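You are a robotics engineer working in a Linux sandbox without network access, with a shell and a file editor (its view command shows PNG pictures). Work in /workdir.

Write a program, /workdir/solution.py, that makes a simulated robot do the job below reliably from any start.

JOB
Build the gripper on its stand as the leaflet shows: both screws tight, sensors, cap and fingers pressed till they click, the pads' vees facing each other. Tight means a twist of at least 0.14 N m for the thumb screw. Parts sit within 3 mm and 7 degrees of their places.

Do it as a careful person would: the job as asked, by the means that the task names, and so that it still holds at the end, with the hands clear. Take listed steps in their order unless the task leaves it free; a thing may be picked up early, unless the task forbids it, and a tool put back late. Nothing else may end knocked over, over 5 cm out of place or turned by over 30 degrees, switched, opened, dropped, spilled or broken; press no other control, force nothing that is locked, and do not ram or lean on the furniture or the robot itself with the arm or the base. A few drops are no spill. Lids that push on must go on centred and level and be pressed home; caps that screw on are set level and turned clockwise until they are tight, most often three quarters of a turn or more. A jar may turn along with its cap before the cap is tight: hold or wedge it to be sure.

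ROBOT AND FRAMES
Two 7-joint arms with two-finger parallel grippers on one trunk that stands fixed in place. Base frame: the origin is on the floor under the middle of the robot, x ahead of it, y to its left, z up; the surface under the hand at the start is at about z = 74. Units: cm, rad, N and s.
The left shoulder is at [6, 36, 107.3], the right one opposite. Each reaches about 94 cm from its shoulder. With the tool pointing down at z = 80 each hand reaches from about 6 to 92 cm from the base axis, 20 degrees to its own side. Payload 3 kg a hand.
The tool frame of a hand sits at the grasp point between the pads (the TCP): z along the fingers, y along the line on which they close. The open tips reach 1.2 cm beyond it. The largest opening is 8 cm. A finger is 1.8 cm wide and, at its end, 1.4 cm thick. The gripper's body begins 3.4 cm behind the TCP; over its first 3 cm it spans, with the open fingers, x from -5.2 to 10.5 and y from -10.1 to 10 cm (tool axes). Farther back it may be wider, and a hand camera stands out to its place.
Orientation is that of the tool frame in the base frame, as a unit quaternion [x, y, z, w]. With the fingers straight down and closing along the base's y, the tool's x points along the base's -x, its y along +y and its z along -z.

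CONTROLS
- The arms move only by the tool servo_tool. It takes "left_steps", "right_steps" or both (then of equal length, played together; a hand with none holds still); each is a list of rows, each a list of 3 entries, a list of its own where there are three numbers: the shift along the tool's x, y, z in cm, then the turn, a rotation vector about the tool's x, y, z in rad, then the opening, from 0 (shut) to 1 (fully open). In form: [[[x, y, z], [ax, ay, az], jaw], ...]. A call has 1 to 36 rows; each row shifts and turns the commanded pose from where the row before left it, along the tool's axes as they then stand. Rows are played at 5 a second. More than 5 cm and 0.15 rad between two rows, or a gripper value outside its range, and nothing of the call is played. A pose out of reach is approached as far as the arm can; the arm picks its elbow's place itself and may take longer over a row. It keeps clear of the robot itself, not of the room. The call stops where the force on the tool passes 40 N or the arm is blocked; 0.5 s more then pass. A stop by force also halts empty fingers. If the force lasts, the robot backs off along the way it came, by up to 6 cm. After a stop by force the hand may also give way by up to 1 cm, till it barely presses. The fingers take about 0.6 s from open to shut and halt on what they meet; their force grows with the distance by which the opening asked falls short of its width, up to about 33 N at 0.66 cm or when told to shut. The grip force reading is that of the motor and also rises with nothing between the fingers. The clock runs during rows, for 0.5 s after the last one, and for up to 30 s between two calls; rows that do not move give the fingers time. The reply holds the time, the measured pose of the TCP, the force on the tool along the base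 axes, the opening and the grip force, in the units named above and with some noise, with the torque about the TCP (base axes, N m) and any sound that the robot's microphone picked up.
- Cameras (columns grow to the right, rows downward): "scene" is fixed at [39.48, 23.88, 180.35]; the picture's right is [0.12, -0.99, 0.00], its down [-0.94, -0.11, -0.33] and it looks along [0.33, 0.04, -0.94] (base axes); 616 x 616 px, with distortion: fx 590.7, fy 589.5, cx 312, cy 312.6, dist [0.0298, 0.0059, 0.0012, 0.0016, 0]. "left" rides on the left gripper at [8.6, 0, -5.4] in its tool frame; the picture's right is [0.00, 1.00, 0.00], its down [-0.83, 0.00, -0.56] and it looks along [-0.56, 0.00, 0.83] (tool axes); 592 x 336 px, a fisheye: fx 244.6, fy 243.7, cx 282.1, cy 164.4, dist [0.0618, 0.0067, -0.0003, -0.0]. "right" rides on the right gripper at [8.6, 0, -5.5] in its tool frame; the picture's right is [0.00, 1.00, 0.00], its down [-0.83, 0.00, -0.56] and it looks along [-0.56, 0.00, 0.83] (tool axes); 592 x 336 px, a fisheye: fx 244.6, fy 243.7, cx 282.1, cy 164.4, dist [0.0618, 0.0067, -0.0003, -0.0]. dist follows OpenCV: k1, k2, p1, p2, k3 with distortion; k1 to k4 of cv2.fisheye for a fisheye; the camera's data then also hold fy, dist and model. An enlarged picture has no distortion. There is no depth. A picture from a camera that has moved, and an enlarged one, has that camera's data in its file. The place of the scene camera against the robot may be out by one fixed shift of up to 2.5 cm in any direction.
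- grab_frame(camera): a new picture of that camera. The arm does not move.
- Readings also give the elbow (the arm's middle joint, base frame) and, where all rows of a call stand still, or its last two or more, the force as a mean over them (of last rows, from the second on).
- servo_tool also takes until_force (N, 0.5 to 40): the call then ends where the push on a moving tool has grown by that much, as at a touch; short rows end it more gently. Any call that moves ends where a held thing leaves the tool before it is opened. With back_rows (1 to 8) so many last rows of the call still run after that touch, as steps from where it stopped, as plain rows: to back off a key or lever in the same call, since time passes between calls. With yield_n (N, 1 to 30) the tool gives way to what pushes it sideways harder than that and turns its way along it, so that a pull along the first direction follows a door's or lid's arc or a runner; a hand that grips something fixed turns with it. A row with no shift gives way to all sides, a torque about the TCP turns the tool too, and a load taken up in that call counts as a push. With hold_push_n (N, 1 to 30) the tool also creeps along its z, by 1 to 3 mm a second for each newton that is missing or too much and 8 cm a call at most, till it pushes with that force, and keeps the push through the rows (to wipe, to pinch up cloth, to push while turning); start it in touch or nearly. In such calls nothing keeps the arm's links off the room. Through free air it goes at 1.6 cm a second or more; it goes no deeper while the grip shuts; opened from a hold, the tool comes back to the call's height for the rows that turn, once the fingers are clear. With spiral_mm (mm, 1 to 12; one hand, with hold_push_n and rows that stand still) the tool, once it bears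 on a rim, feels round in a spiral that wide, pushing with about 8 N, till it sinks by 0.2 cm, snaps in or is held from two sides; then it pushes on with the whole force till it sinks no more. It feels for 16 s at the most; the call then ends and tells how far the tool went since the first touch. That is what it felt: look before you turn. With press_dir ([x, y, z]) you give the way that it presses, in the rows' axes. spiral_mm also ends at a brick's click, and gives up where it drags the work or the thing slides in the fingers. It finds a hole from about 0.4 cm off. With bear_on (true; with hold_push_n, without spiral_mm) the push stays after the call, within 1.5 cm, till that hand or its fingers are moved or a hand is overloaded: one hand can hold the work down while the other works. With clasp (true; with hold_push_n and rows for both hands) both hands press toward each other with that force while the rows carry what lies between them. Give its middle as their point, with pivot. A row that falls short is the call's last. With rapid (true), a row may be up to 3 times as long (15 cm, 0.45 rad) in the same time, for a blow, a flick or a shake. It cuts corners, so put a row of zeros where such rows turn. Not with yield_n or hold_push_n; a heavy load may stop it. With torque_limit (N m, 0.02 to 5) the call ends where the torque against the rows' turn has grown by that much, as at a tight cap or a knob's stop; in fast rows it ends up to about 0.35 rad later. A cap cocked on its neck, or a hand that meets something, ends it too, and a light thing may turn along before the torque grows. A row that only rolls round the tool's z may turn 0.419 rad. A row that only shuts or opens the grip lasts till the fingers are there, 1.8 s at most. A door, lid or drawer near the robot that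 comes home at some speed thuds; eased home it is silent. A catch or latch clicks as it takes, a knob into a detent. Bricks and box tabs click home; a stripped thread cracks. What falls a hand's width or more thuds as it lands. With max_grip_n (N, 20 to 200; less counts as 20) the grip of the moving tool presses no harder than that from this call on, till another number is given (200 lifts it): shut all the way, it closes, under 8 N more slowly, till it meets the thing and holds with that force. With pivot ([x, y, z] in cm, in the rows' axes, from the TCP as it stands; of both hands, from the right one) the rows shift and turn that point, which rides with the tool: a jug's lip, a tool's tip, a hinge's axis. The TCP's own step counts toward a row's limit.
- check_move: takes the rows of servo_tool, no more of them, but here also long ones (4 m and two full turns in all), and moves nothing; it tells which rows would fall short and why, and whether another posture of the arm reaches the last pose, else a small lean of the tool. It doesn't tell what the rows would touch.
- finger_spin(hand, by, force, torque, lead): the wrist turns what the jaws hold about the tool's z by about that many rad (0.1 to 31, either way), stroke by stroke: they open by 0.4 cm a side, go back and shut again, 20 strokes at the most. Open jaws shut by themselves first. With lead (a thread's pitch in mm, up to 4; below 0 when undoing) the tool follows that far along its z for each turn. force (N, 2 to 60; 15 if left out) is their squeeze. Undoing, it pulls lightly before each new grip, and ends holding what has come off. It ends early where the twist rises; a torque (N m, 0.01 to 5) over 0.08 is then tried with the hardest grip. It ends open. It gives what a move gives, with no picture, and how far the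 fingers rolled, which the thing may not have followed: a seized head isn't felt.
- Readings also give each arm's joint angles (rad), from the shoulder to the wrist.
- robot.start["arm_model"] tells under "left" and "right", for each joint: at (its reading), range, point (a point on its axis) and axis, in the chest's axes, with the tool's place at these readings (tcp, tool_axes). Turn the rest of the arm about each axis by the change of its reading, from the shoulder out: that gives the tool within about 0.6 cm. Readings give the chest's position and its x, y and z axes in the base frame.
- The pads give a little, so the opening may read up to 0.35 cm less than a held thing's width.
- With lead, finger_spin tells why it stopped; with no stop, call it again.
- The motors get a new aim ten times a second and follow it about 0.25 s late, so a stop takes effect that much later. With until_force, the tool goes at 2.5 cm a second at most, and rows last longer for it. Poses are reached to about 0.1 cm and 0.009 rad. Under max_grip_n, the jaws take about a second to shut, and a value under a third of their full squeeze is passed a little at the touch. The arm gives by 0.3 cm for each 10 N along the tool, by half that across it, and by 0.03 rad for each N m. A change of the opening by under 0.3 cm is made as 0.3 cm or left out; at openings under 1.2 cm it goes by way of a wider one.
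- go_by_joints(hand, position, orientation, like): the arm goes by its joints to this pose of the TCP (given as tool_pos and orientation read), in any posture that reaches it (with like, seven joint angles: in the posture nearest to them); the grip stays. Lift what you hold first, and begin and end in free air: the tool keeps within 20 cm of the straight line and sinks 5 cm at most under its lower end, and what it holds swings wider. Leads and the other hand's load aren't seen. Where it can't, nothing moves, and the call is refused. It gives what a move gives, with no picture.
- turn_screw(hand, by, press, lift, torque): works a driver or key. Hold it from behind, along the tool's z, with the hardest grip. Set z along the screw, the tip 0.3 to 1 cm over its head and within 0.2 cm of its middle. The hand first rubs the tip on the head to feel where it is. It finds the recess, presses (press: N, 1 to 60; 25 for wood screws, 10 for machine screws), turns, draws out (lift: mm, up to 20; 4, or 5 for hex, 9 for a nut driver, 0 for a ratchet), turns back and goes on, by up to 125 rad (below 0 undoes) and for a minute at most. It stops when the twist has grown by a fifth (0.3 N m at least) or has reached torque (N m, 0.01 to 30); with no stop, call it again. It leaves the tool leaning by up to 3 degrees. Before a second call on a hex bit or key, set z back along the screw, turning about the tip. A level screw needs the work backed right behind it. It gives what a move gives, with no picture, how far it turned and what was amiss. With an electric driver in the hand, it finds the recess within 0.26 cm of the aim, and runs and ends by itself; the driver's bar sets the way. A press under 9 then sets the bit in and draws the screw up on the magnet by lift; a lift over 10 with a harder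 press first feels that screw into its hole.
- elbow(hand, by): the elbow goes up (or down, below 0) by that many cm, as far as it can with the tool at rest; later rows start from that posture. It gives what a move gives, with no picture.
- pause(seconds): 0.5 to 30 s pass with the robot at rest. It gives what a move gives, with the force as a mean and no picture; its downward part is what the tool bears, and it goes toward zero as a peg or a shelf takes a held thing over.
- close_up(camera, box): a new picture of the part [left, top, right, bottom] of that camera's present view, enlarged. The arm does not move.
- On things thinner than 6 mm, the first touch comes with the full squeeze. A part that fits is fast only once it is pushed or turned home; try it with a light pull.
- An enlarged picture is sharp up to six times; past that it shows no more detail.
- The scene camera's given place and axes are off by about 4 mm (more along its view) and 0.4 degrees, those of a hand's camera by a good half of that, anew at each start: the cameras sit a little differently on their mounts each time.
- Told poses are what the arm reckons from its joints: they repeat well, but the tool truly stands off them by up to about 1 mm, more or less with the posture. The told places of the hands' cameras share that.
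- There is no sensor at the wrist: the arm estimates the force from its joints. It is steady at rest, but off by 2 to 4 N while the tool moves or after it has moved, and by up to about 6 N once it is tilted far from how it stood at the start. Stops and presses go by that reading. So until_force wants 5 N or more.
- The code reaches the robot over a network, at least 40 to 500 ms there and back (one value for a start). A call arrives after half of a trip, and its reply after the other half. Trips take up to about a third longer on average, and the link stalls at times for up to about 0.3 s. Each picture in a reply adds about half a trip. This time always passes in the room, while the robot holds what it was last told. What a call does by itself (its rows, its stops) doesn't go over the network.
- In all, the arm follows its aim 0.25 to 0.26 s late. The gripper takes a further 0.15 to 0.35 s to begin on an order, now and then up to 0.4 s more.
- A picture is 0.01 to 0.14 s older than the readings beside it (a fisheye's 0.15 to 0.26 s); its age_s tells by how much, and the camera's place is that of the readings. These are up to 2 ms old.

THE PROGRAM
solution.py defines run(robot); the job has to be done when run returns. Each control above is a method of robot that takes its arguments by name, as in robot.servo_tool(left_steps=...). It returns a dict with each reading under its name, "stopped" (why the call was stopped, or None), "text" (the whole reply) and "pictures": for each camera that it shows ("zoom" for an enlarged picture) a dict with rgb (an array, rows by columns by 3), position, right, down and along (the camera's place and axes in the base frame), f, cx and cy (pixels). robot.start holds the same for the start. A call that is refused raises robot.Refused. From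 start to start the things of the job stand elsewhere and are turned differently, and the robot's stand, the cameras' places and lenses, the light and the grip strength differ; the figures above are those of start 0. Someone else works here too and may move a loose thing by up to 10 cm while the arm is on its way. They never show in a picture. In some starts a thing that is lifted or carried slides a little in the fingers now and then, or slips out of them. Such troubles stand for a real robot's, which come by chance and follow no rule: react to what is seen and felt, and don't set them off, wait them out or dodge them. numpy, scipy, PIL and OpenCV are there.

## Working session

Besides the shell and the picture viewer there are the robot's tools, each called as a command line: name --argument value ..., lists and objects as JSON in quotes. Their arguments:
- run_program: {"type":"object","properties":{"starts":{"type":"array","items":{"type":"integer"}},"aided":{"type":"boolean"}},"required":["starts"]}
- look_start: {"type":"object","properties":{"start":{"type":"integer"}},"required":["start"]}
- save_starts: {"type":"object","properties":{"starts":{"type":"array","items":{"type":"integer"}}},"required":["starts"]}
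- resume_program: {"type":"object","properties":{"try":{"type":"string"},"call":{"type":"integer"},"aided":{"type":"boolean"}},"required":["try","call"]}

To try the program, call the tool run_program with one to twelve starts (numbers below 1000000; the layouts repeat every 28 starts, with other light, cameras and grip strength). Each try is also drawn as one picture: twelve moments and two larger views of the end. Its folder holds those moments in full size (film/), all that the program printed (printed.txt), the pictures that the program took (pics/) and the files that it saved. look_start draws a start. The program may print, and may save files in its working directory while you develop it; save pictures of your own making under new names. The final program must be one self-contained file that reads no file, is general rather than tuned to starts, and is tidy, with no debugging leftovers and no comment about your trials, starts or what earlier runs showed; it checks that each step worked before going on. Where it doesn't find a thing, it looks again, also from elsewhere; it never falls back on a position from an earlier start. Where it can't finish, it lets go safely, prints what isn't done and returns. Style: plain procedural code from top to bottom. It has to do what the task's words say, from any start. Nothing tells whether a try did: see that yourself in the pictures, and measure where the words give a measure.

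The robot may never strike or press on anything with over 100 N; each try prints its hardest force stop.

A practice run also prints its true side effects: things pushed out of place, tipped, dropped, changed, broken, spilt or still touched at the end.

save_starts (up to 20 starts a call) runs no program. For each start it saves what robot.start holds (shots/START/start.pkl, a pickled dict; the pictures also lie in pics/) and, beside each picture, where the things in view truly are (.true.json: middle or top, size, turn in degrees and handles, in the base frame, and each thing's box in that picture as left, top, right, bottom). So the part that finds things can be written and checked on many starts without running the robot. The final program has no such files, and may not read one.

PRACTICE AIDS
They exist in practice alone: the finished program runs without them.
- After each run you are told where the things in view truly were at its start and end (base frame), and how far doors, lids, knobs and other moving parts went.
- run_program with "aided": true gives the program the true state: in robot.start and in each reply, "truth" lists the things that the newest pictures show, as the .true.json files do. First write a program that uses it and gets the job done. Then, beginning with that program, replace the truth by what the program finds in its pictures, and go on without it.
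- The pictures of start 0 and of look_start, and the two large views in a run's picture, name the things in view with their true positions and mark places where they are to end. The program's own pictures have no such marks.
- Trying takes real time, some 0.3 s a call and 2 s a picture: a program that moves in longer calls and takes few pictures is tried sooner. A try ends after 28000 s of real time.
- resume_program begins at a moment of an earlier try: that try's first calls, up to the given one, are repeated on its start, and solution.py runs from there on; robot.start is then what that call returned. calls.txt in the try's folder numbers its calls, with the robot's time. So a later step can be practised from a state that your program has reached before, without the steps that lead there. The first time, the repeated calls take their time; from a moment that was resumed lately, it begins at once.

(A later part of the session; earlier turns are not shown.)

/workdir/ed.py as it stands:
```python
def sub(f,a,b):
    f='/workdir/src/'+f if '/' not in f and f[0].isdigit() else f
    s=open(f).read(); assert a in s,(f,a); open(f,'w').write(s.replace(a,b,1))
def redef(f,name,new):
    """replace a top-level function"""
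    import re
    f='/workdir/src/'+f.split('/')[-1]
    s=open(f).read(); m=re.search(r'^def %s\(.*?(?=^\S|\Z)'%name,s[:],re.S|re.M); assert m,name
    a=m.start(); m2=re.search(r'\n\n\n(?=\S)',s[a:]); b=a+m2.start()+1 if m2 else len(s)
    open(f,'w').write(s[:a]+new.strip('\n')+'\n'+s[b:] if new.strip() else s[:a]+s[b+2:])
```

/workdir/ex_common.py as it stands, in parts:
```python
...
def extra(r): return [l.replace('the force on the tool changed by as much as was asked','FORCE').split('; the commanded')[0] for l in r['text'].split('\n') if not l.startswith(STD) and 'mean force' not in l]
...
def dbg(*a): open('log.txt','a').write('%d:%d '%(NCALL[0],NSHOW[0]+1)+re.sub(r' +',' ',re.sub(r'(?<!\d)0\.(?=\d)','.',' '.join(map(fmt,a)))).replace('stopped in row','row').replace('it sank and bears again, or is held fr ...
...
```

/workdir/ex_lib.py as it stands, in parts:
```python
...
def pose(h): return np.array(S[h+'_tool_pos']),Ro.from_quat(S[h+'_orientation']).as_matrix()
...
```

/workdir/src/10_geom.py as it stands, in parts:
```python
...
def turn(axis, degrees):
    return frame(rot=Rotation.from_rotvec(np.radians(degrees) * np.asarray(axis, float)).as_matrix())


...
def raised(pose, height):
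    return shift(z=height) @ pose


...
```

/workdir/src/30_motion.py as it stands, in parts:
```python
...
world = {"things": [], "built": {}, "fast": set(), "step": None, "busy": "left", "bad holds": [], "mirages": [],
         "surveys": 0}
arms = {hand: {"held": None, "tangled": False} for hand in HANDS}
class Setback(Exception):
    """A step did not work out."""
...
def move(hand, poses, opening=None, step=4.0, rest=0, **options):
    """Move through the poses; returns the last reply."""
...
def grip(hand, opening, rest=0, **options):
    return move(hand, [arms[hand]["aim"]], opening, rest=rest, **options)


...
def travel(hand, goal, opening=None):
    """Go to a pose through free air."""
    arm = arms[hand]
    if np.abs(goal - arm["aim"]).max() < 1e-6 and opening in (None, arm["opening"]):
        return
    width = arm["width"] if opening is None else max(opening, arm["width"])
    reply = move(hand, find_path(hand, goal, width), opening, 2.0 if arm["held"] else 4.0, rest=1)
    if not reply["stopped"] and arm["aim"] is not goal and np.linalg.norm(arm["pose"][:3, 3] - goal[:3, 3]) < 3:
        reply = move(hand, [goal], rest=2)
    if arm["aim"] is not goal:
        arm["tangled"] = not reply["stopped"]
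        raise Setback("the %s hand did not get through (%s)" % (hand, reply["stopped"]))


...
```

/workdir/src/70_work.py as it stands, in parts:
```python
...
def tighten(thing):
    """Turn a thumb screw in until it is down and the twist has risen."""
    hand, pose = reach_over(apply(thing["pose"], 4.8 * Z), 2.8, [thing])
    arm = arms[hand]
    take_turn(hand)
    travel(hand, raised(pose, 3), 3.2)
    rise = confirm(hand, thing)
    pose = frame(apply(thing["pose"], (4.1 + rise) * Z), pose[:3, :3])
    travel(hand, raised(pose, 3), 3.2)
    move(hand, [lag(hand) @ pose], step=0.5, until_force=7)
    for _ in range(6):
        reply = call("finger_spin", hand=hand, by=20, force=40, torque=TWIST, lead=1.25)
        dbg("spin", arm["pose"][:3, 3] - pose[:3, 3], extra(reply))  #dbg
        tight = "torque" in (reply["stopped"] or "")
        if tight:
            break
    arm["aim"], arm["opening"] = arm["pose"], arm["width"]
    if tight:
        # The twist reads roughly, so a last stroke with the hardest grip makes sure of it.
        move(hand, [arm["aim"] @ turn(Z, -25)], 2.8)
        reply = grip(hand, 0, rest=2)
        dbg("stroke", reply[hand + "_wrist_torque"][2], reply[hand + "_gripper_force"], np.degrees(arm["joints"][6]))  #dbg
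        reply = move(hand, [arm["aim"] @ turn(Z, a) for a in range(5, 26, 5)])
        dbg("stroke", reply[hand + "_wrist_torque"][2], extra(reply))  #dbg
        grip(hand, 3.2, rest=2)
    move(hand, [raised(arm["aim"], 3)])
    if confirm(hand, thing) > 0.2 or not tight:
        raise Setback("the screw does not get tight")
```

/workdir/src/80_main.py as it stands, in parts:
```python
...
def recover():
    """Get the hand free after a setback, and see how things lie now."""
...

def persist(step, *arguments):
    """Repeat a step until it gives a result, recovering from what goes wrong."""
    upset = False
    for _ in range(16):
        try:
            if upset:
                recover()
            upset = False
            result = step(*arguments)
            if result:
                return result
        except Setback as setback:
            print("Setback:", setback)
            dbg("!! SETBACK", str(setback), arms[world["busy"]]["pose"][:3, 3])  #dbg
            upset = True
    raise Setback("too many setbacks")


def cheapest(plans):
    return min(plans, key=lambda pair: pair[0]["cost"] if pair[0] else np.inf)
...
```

```bash
cd /workdir; python3 - <<'E'
import sys; sys.path.insert(0,'/workdir')
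from ed import *
sub('src/30_motion.py','''raise Setback("the %s hand did not get through (%s)" % (hand, reply["stopped"]))''','''raise Setback("the %s hand %s" % (hand, "met something" if reply["stopped"] else "fell short"))''')
sub('src/70_work.py','''        move(hand, [arm["aim"] @ turn(Z, -25)], 2.8)''','''        move(hand, [raised(arm["aim"], pose[2, 3] - rise - arm["aim"][2, 3]) @ turn(Z, -25)], 2.8)''')
sub('src/70_work.py','''        reply = grip(hand, 0, rest=2)
        dbg("stroke", reply[hand + "_wrist_torque"][2], reply[hand + "_gripper_force"], np.degrees(arm["joints"][6]))  #dbg
        reply = move(hand, [arm["aim"] @ turn(Z, a) for a in range(5, 26, 5)])
        dbg("stroke", reply[hand + "_wrist_torque"][2], extra(reply))  #dbg
''','''        grip(hand, 0, rest=2)
        move(hand, [arm["aim"] @ turn(Z, a) for a in range(5, 26, 5)])
''')
redef('80_main.py','persist','''def persist(step, *arguments):
    """Repeat a step until it gives a result, recovering from what goes wrong."""
    upset, setbacks = False, []
    for _ in range(24):
        try:
            if upset:
                recover()
            upset = False
            if step(*arguments):
                return
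        except Setback as setback:
            print("Setback:", setback)
            dbg("!! SETBACK", str(setback), arms[world["busy"]]["pose"][:3, 3])  #dbg
            upset = True
            setbacks.append(str(setback))
            if setbacks.count(str(setback)) > 4:
                raise
    raise Setback("too many tries")
''')
E
./build.sh ex_common.py
```

```text
(no output)
```

run_program --starts '[2,6,7,9,10,11,12,13]' --aided true

```text
start 2: the program ran to its end; ended at 1171 s after 421 calls; force stops 0; side effects: none; picture: runs/026_start2/film.png
truly, at the start (base frame, cm): gripper housing middle [73.6, 35.1, 76.4], turned -84.0 degrees; steel piston middle [65.2, 22.7, 75.8], turned 76.0 degrees; brass bush middle [84.9, 26.1, 74.5], turned -102.0 degrees; red wedge middle [88.8, 41.5, 74.6], turned 82.0 degrees; base jaw middle [86.1, 1.1, 75.6], turned -112.0 degrees; orange vee pad middle [78.3, -14.6, 74.9], turned 73.0 degrees; base jaw middle [63.1, -4.5, 75.6], turned 33.0 degrees; orange vee pad middle [60.9, -15.4, 74.9], turned 31.0 degrees; cover plate middle [64.6, 48.6, 74.2], turned -88.0 degrees; blue finger middle [65.8, 6.2, 74.9], turned -153.0 degrees; blue finger middle [64.8, 16.4, 74.9], turned -111.0 degrees; thumb screw middle [83.2, -20.4, 74.7], turned -168.0 degrees; yellow sensor middle [65.5, -26.7, 74.6], turned -119.0 degrees; thumb screw middle [87.3, 5.1, 74.8], turned -167.0 degrees; yellow sensor middle [59.9, -23.7, 74.6], turned 85.0 degrees; grease cap middle [71.7, -21.0, 77.0], turned -90.0 degrees
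truly, at the end (base frame, cm): gripper housing middle [77.0, 15.0, 79.4], turned 90.0 degrees; steel piston middle [77.0, 15.1, 79.8], turned -33.0 degrees; brass bush middle [77.0, 15.1, 79.9], turned -15.0 degrees; red wedge middle [77.0, 15.2, 81.0], turned -90.0 degrees; base jaw middle [77.0, 18.0, 82.0], turned 89.0 degrees; orange vee pad middle [78.3, -14.6, 74.9], turned 73.0 degrees; base jaw middle [77.0, 12.1, 82.0], turned -90.0 degrees; orange vee pad middle [60.9, -15.4, 74.9], turned 31.0 degrees; cover plate middle [77.0, 15.1, 82.0], turned 89.0 degrees; blue finger middle [65.8, 6.2, 74.9], turned -153.0 degrees; blue finger middle [64.8, 16.4, 74.9], turned -111.0 degrees; thumb screw middle [79.0, 10.8, 83.0], turned 86.0 degrees; yellow sensor middle [79.2, 38.0, 74.6], turned 179.0 degrees; thumb screw middle [75.0, 19.3, 83.0], turned 149.0 degrees; yellow sensor middle [74.9, 10.9, 82.2], turned -179.0 degrees; grease cap middle [77.0, 15.0, 82.7], turned -153.0 degrees
Setback: the screw slipped out of the fingers
Setback: the jaw slipped out of the fingers
Setback: the sensor does not click
Setback: the sensor does not click
Setback: the sensor does not click
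Setback: the sensor does not click
Setback: the sensor does not click
Not finished (the sensor does not click). Still to be mounted: second sensor, first finger, second finger, first pad, second pad.

start 6: the program ran to its end; ended at 923 s after 337 calls; force stops 0; side effects: gripper screw on the floor; picture: runs/026_start6/film.png
truly, at the start (base frame, cm): gripper housing middle [84.7, 36.8, 76.4], turned 94.0 degrees; steel piston middle [65.2, -1.9, 75.8], turned 74.0 degrees; brass bush middle [60.2, 1.6, 74.5], turned 59.0 degrees; red wedge middle [55.8, 5.6, 74.6], turned 87.0 degrees; base jaw middle [67.7, 21.3, 75.6], turned -32.0 degrees; orange vee pad middle [80.9, 7.5, 74.9], turned -87.0 degrees; base jaw middle [77.5, -5.2, 75.6], turned -167.0 degrees; orange vee pad middle [81.3, -10.4, 74.9], turned -112.0 degrees; cover plate middle [60.8, 41.6, 74.2], turned -118.0 degrees; blue finger middle [67.1, 13.8, 74.9], turned -121.0 degrees; blue finger middle [60.9, -23.7, 74.9], turned 77.0 degrees; thumb screw middle [69.7, -13.0, 74.8], turned -109.0 degrees; yellow sensor middle [78.4, -16.0, 74.6], turned 154.0 degrees; thumb screw middle [80.3, -27.0, 74.8], turned -101.0 degrees; yellow sensor middle [72.2, -21.8, 74.6], turned -129.0 degrees; grease cap middle [66.7, -31.0, 77.0], turned -90.0 degrees
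truly, at the end (base frame, cm): gripper housing middle [72.0, 5.0, 79.4], turned -91.0 degrees; steel piston middle [72.0, 5.0, 79.8], turned -103.0 degrees; brass bush middle [72.0, 5.0, 79.9], turned -137.0 degrees; red wedge middle [72.0, 5.1, 81.0], turned 90.0 degrees; base jaw middle [72.0, 2.1, 82.0], turned -91.0 degrees; orange vee pad middle [77.3, 19.9, 74.9], turned -179.0 degrees; base jaw middle [72.1, 7.9, 82.0], turned 90.0 degrees; orange vee pad middle [81.3, -10.4, 74.9], turned -112.0 degrees; cover plate middle [72.0, 5.1, 82.0], turned 90.0 degrees; blue finger middle [67.1, 13.8, 74.9], turned -121.0 degrees; blue finger middle [60.9, -23.7, 74.9], turned 77.0 degrees; thumb screw middle [76.5, 7.4, 0.8], turned -63.0 degrees; yellow sensor middle [78.4, -16.0, 74.6], turned 154.0 degrees; thumb screw middle [74.0, 0.8, 83.0], turned 72.0 degrees; yellow sensor middle [72.2, -21.8, 74.6], turned -129.0 degrees; grease cap middle [66.7, -31.0, 77.0], turned -90.0 degrees
Setback: the screw slipped out of the fingers
Setback: no screw is to be seen
Setback: the screw is not where it was
Setback: the screw is not where it was
Setback: the screw is not where it was
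Setback: the screw is not where it was
Setback: no screw is to be seen
Setback: the screw cannot be taken
Setback: the screw cannot be taken
Setback: the screw cannot be taken
Setback: the screw cannot be taken
Setback: the screw cannot be taken
Not finished (the screw cannot be taken). Still to be mounted: second screw, cap, first sensor, second sensor, first finger, second finger, first pad, second pad.

start 7: the program ran to its end; ended at 1222 s after 464 calls; force stops 1, the hardest at 40 N; side effects: none; picture: runs/026_start7/film.png
truly, at the start (base frame, cm): gripper housing middle [56.3, 24.9, 76.4], turned 80.0 degrees; steel piston middle [64.4, 39.5, 75.8], turned -81.0 degrees; brass bush middle [59.9, 44.2, 74.5], turned -62.0 degrees; red wedge middle [64.6, 21.3, 74.6], turned 47.0 degrees; base jaw middle [59.8, 13.2, 75.6], turned -7.0 degrees; orange vee pad middle [59.7, 6.5, 74.9], turned -47.0 degrees; base jaw middle [74.1, -1.2, 75.6], turned -8.0 degrees; orange vee pad middle [79.1, 23.0, 74.9], turned -144.0 degrees; cover plate middle [77.7, 46.8, 74.2], turned -106.0 degrees; blue finger middle [64.2, 28.4, 74.9], turned 113.0 degrees; blue finger middle [76.7, 30.4, 74.9], turned -135.0 degrees; thumb screw middle [74.4, 32.1, 74.7], turned 34.0 degrees; yellow sensor middle [76.4, -12.2, 74.6], turned 68.0 degrees; thumb screw middle [54.2, -10.8, 74.8], turned -38.0 degrees; yellow sensor middle [58.1, -2.3, 74.6], turned 61.0 degrees; grease cap middle [66.7, -16.0, 77.0], turned -90.0 degrees
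truly, at the end (base frame, cm): gripper housing middle [72.0, 20.0, 79.4], turned -90.0 degrees; steel piston middle [72.0, 20.0, 79.8], turned 102.0 degrees; brass bush middle [72.0, 20.0, 79.9], turned 104.0 degrees; red wedge middle [71.9, 20.0, 81.0], turned -90.0 degrees; base jaw middle [72.0, 22.9, 82.0], turned 90.0 degrees; orange vee pad middle [72.0, 22.6, 87.9], turned 90.0 degrees; base jaw middle [72.0, 17.0, 82.0], turned -90.0 degrees; orange vee pad middle [72.0, 17.2, 87.9], turned -90.0 degrees; cover plate middle [72.0, 20.0, 82.0], turned 90.0 degrees; blue finger middle [72.0, 17.0, 85.4], turned -90.0 degrees; blue finger middle [72.0, 22.8, 85.4], turned 91.0 degrees; thumb screw middle [69.9, 24.2, 83.0], turned -12.0 degrees; yellow sensor middle [70.0, 15.8, 82.2], turned -174.0 degrees; thumb screw middle [74.1, 15.8, 83.0], turned 106.0 degrees; yellow sensor middle [74.0, 24.2, 82.2], turned 57.0 degrees; grease cap middle [72.0, 20.0, 82.7], turned -176.0 degrees
Setback: the jaw slipped out of the fingers
Setback: the jaw slipped out of the fingers
Setback: the fingers did not get hold of the jaw
Setback: the fingers did not get hold of the jaw
Setback: the fingers did not get hold of the jaw
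Setback: the fingers did not get hold of the jaw
Setback: the cover slipped out of the fingers
Setback: the cover slipped out of the fingers
The gripper is built.

start 9: the program ran to its end; ended at 1123 s after 394 calls; force stops 1, the hardest at 40 N; side effects: none; picture: runs/026_start9/film.png
truly, at the start (base frame, cm): gripper housing middle [75.4, 33.5, 76.4], turned 125.0 degrees; steel piston middle [66.5, 28.2, 75.8], turned -3.0 degrees; brass bush middle [58.6, 36.2, 74.5], turned -120.0 degrees; red wedge middle [63.7, 11.0, 74.6], turned 88.0 degrees; base jaw middle [58.4, -7.0, 75.6], turned 171.0 degrees; orange vee pad middle [78.5, 21.8, 74.9], turned -128.0 degrees; base jaw middle [76.1, -22.4, 75.6], turned -133.0 degrees; orange vee pad middle [64.0, 19.1, 74.9], turned 11.0 degrees; cover plate middle [78.3, 48.5, 74.2], turned -75.0 degrees; blue finger middle [73.5, 1.3, 74.9], turned 81.0 degrees; blue finger middle [57.5, 2.1, 74.9], turned 74.0 degrees; thumb screw middle [81.5, -3.9, 74.7], turned -146.0 degrees; yellow sensor middle [77.4, -15.8, 74.6], turned 103.0 degrees; thumb screw middle [83.0, 8.1, 74.8], turned -21.0 degrees; yellow sensor middle [72.0, -8.7, 74.6], turned -65.0 degrees; grease cap middle [66.7, -21.0, 77.0], turned -90.0 degrees
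truly, at the end (base frame, cm): gripper housing middle [72.0, 15.0, 79.4], turned 90.0 degrees; steel piston middle [72.0, 14.9, 79.8], turned 11.0 degrees; brass bush middle [72.1, 15.0, 79.9], turned 159.0 degrees; red wedge middle [72.0, 14.9, 81.0], turned -90.0 degrees; base jaw middle [72.1, 12.1, 82.0], turned -90.0 degrees; orange vee pad middle [72.1, 17.6, 87.9], turned 91.0 degrees; base jaw middle [72.1, 17.8, 82.0], turned 90.0 degrees; orange vee pad middle [72.0, 12.3, 87.9], turned -90.0 degrees; cover plate middle [72.1, 15.0, 82.0], turned -90.0 degrees; blue finger middle [72.1, 17.8, 85.4], turned -179.0 degrees; blue finger middle [72.1, 12.1, 85.4], turned -180.0 degrees; thumb screw middle [70.0, 19.2, 83.0], turned 87.0 degrees; yellow sensor middle [69.9, 10.8, 82.2], turned -88.0 degrees; thumb screw middle [74.0, 10.8, 83.0], turned 140.0 degrees; yellow sensor middle [74.1, 19.2, 82.2], turned 91.0 degrees; grease cap middle [72.0, 15.0, 82.7], turned 127.0 degrees
Setback: the bush is not where it was
The gripper is built.

start 10: the program ran to its end; ended at 1063 s after 365 calls; force stops 1, the hardest at 40 N; side effects: none; picture: runs/026_start10/film.png
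truly, at the start (base frame, cm): gripper housing middle [72.0, 25.1, 76.4], turned -103.0 degrees; steel piston middle [73.2, 14.0, 75.8], turned 42.0 degrees; brass bush middle [84.7, 26.2, 74.5], turned 126.0 degrees; red wedge middle [68.0, 14.8, 74.6], turned 54.0 degrees; base jaw middle [66.7, 3.5, 75.6], turned -46.0 degrees; orange vee pad middle [65.8, -2.3, 74.9], turned -162.0 degrees; base jaw middle [78.8, -14.7, 75.6], turned 144.0 degrees; orange vee pad middle [64.6, -7.2, 74.9], turned -117.0 degrees; cover plate middle [87.0, 40.8, 74.2], turned -128.0 degrees; blue finger middle [63.1, -21.3, 74.9], turned -158.0 degrees; blue finger middle [63.9, -33.6, 74.9], turned 38.0 degrees; thumb screw middle [84.3, -31.8, 74.8], turned -68.0 degrees; yellow sensor middle [61.5, 9.2, 74.6], turned -137.0 degrees; thumb screw middle [60.7, -5.5, 74.7], turned 81.0 degrees; yellow sensor middle [80.7, -21.8, 74.6], turned -112.0 degrees; grease cap middle [71.7, -31.0, 77.0], turned -90.0 degrees
truly, at the end (base frame, cm): gripper housing middle [77.0, 5.0, 79.4], turned 90.0 degrees; steel piston middle [77.0, 5.1, 79.8], turned -34.0 degrees; brass bush middle [77.0, 5.1, 79.9], turned 6.0 degrees; red wedge middle [77.0, 5.2, 81.0], turned -89.0 degrees; base jaw middle [77.0, 2.3, 82.0], turned -90.0 degrees; orange vee pad middle [77.0, 7.8, 87.9], turned 91.0 degrees; base jaw middle [77.0, 8.0, 82.0], turned 90.0 degrees; orange vee pad middle [77.0, 2.5, 87.9], turned -90.0 degrees; cover plate middle [77.0, 5.0, 82.0], turned 91.0 degrees; blue finger middle [77.0, 8.0, 85.4], turned 91.0 degrees; blue finger middle [77.0, 2.3, 85.4], turned -90.0 degrees; thumb screw middle [75.0, 9.2, 83.0], turned 47.0 degrees; yellow sensor middle [74.9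, 0.8, 82.2], turned -107.0 degrees; thumb screw middle [79.0, 0.8, 83.0], turned 112.0 degrees; yellow sensor middle [79.1, 9.2, 82.2], turned 76.0 degrees; grease cap middle [77.0, 5.0, 82.7], turned 34.0 degrees
Setback: the piston slipped out of the fingers
The gripper is built.

start 11: the program ran to its end; ended at 972 s after 342 calls; force stops 0; side effects: none; picture: runs/026_start11/film.png
truly, at the start (base frame, cm): gripper housing middle [71.9, 21.6, 76.4], turned -100.0 degrees; steel piston middle [74.8, 30.6, 75.8], turned -144.0 degrees; brass bush middle [62.9, 35.7, 74.5], turned -25.0 degrees; red wedge middle [63.2, 23.4, 74.6], turned 170.0 degrees; base jaw middle [58.8, 13.9, 75.6], turned 42.0 degrees; orange vee pad middle [77.4, -22.0, 74.9], turned 72.0 degrees; base jaw middle [76.4, -5.7, 75.6], turned 71.0 degrees; orange vee pad middle [61.4, -33.7, 74.9], turned 71.0 degrees; cover plate middle [81.9, 42.2, 74.2], turned -87.0 degrees; blue finger middle [61.4, -4.1, 74.9], turned -51.0 degrees; blue finger middle [71.7, -11.9, 74.9], turned -155.0 degrees; thumb screw middle [58.9, 3.1, 74.7], turned 113.0 degrees; yellow sensor middle [60.1, -11.2, 74.6], turned 101.0 degrees; thumb screw middle [77.5, -34.8, 74.7], turned -158.0 degrees; yellow sensor middle [70.5, -27.9, 74.6], turned -153.0 degrees; grease cap middle [66.7, -31.0, 77.0], turned -90.0 degrees
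truly, at the end (base frame, cm): gripper housing middle [72.0, 5.0, 79.4], turned 89.0 degrees; steel piston middle [72.1, 5.1, 79.8], turned 34.0 degrees; brass bush middle [72.0, 5.0, 79.9], turned 155.0 degrees; red wedge middle [72.0, 5.1, 81.0], turned 89.0 degrees; base jaw middle [71.9, 2.2, 82.0], turned -91.0 degrees; orange vee pad middle [71.9, 2.5, 87.9], turned -90.0 degrees; base jaw middle [72.0, 8.0, 82.0], turned 90.0 degrees; orange vee pad middle [72.0, 7.7, 87.9], turned 89.0 degrees; cover plate middle [72.0, 5.1, 82.0], turned 89.0 degrees; blue finger middle [72.0, 8.0, 85.4], turned 179.0 degrees; blue finger middle [71.9, 2.3, 85.4], turned -90.0 degrees; thumb screw middle [70.0, 9.3, 83.0], turned 70.0 degrees; yellow sensor middle [74.1, 9.2, 82.2], turned 113.0 degrees; thumb screw middle [74.0, 0.8, 83.0], turned 85.0 degrees; yellow sensor middle [69.9, 0.9, 82.2], turned -98.0 degrees; grease cap middle [72.0, 5.0, 82.7], turned -96.0 degrees
Setback: the pad slipped out of the fingers
The gripper is built.

start 12: the program ran to its end; ended at 963 s after 339 calls; force stops 0; side effects: none; picture: runs/026_start12/film.png
truly, at the start (base frame, cm): gripper housing middle [80.2, 18.2, 76.4], turned 108.0 degrees; steel piston middle [59.0, 15.8, 75.8], turned 165.0 degrees; brass bush middle [80.0, 30.7, 74.5], turned 119.0 degrees; red wedge middle [63.8, 31.6, 74.6], turned 67.0 degrees; base jaw middle [60.7, 5.7, 75.6], turned 131.0 degrees; orange vee pad middle [82.8, -15.6, 74.9], turned 66.0 degrees; base jaw middle [84.3, 1.2, 75.6], turned -12.0 degrees; orange vee pad middle [83.6, -10.7, 74.9], turned 159.0 degrees; cover plate middle [79.8, 41.7, 74.2], turned -112.0 degrees; blue finger middle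 [82.1, -26.8, 74.9], turned 110.0 degrees; blue finger middle [78.6, -41.4, 74.9], turned 167.0 degrees; thumb screw middle [53.5, -16.1, 74.7], turned -180.0 degrees; yellow sensor middle [77.1, -15.3, 74.6], turned 23.0 degrees; thumb screw middle [55.8, 7.5, 74.8], turned -121.0 degrees; yellow sensor middle [62.5, -1.6, 74.6], turned -90.0 degrees; grease cap middle [66.7, -31.0, 77.0], turned -90.0 degrees
truly, at the end (base frame, cm): gripper housing middle [72.0, 5.0, 79.4], turned 90.0 degrees; steel piston middle [72.0, 5.0, 79.8], turned -31.0 degrees; brass bush middle [72.0, 5.0, 79.9], turned -56.0 degrees; red wedge middle [71.9, 5.0, 81.0], turned -90.0 degrees; base jaw middle [72.1, 7.9, 82.0], turned 89.0 degrees; orange vee pad middle [72.0, 2.4, 87.9], turned -90.0 degrees; base jaw middle [72.0, 2.2, 82.0], turned -90.0 degrees; orange vee pad middle [72.1, 7.6, 87.9], turned 90.0 degrees; cover plate middle [72.0, 5.0, 82.0], turned 90.0 degrees; blue finger middle [72.0, 2.2, 85.4], turned -90.0 degrees; blue finger middle [72.1, 7.8, 85.4], turned 179.0 degrees; thumb screw middle [74.0, 0.8, 83.0], turned 114.0 degrees; yellow sensor middle [69.9, 0.8, 82.2], turned -105.0 degrees; thumb screw middle [70.0, 9.2, 83.0], turned 2.0 degrees; yellow sensor middle [74.1, 9.2, 82.2], turned 58.0 degrees; grease cap middle [72.0, 5.0, 82.7], turned -84.0 degrees
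The gripper is built.

start 13: the program ran to its end; ended at 1070 s after 319 calls; force stops 0; side effects: none; picture: runs/026_start13/film.png
truly, at the start (base frame, cm): gripper housing middle [82.0, 29.4, 76.4], turned -83.0 degrees; steel piston middle [81.5, -9.0, 75.8], turned 151.0 degrees; brass bush middle [60.8, 5.1, 74.5], turned 59.0 degrees; red wedge middle [77.1, 13.4, 74.6], turned 129.0 degrees; base jaw middle [72.9, -25.7, 75.6], turned -18.0 degrees; orange vee pad middle [79.7, -33.3, 74.9], turned -92.0 degrees; base jaw middle [76.0, -39.4, 75.6], turned -62.0 degrees; orange vee pad middle [58.0, -22.8, 74.9], turned 66.0 degrees; cover plate middle [71.2, 27.3, 75.4], turned -87.0 degrees; blue finger middle [62.6, -8.1, 74.9], turned 16.0 degrees; blue finger middle [79.9, -17.1, 74.9], turned -103.0 degrees; thumb screw middle [56.1, -35.8, 74.8], turned -107.0 degrees; yellow sensor middle [57.6, -12.8, 74.6], turned 159.0 degrees; thumb screw middle [55.7, -1.4, 74.8], turned -108.0 degrees; yellow sensor middle [72.6, -46.9, 74.6], turned 175.0 degrees; grease cap middle [66.7, -41.0, 77.0], turned -90.0 degrees
truly, at the end (base frame, cm): gripper housing middle [72.0, -5.0, 79.4], turned -90.0 degrees; steel piston middle [72.1, -5.0, 79.8], turned -169.0 degrees; brass bush middle [72.1, -5.0, 79.9], turned -134.0 degrees; red wedge middle [72.1, -5.0, 81.0], turned 90.0 degrees; base jaw middle [72.1, -2.0, 82.0], turned 90.0 degrees; orange vee pad middle [72.1, -7.6, 87.9], turned -91.0 degrees; base jaw middle [72.1, -7.9, 82.0], turned -90.0 degrees; orange vee pad middle [72.1, -2.3, 87.9], turned 90.0 degrees; cover plate middle [72.1, -5.0, 82.0], turned -90.0 degrees; blue finger middle [72.1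, -2.0, 85.4], turned 90.0 degrees; blue finger middle [72.1, -7.8, 85.4], turned -90.0 degrees; thumb screw middle [70.0, -0.8, 83.0], turned 16.0 degrees; yellow sensor middle [74.1, -0.8, 82.2], turned 92.0 degrees; thumb screw middle [74.1, -9.2, 83.0], turned 156.0 degrees; yellow sensor middle [70.0, -9.2, 82.2], turned -107.0 degrees; grease cap middle [72.0, -5.0, 82.7], turned -94.0 degrees
The gripper is built.
```

```bash
cd /workdir; ls; wc -l src/*; cat build.sh; ls runs | tail -20
```

```text
build.sh
bundle.py
conv.py
det.py
det.sh
ed.py
ex.py
ex_common.py
ex_lib.py
fingfit.py
last.sh
measure.py
mont.py
off.py
pics
pk.py
pl.py
pl.sh
res.py
runs
shots
solution.py
src
st.py
start0
t.py
v.py
  343 src/10_geom.py
   74 src/20_parts.py
  238 src/30_motion.py
   72 src/40_camera.py
  254 src/50_find.py
  220 src/60_plan.py
  295 src/70_work.py
  258 src/80_main.py
 1754 total
#!/bin/bash
cd /workdir
if [ -n "$1" ]; then cat $(ls src/[1-8]*.py) $@ > solution.py; else cat src/*.py > solution.py; fi
python3 -c "import ast;ast.parse(open('solution.py').read())"
021_start3
022_start3
023_start0
023_start1
023_start3
023_start4
023_start5
023_start6
023_start7
023_start8
024_start5
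025_start0
026_start10
026_start11
026_start12
026_start13
026_start2
026_start6
026_start7
026_start9
```

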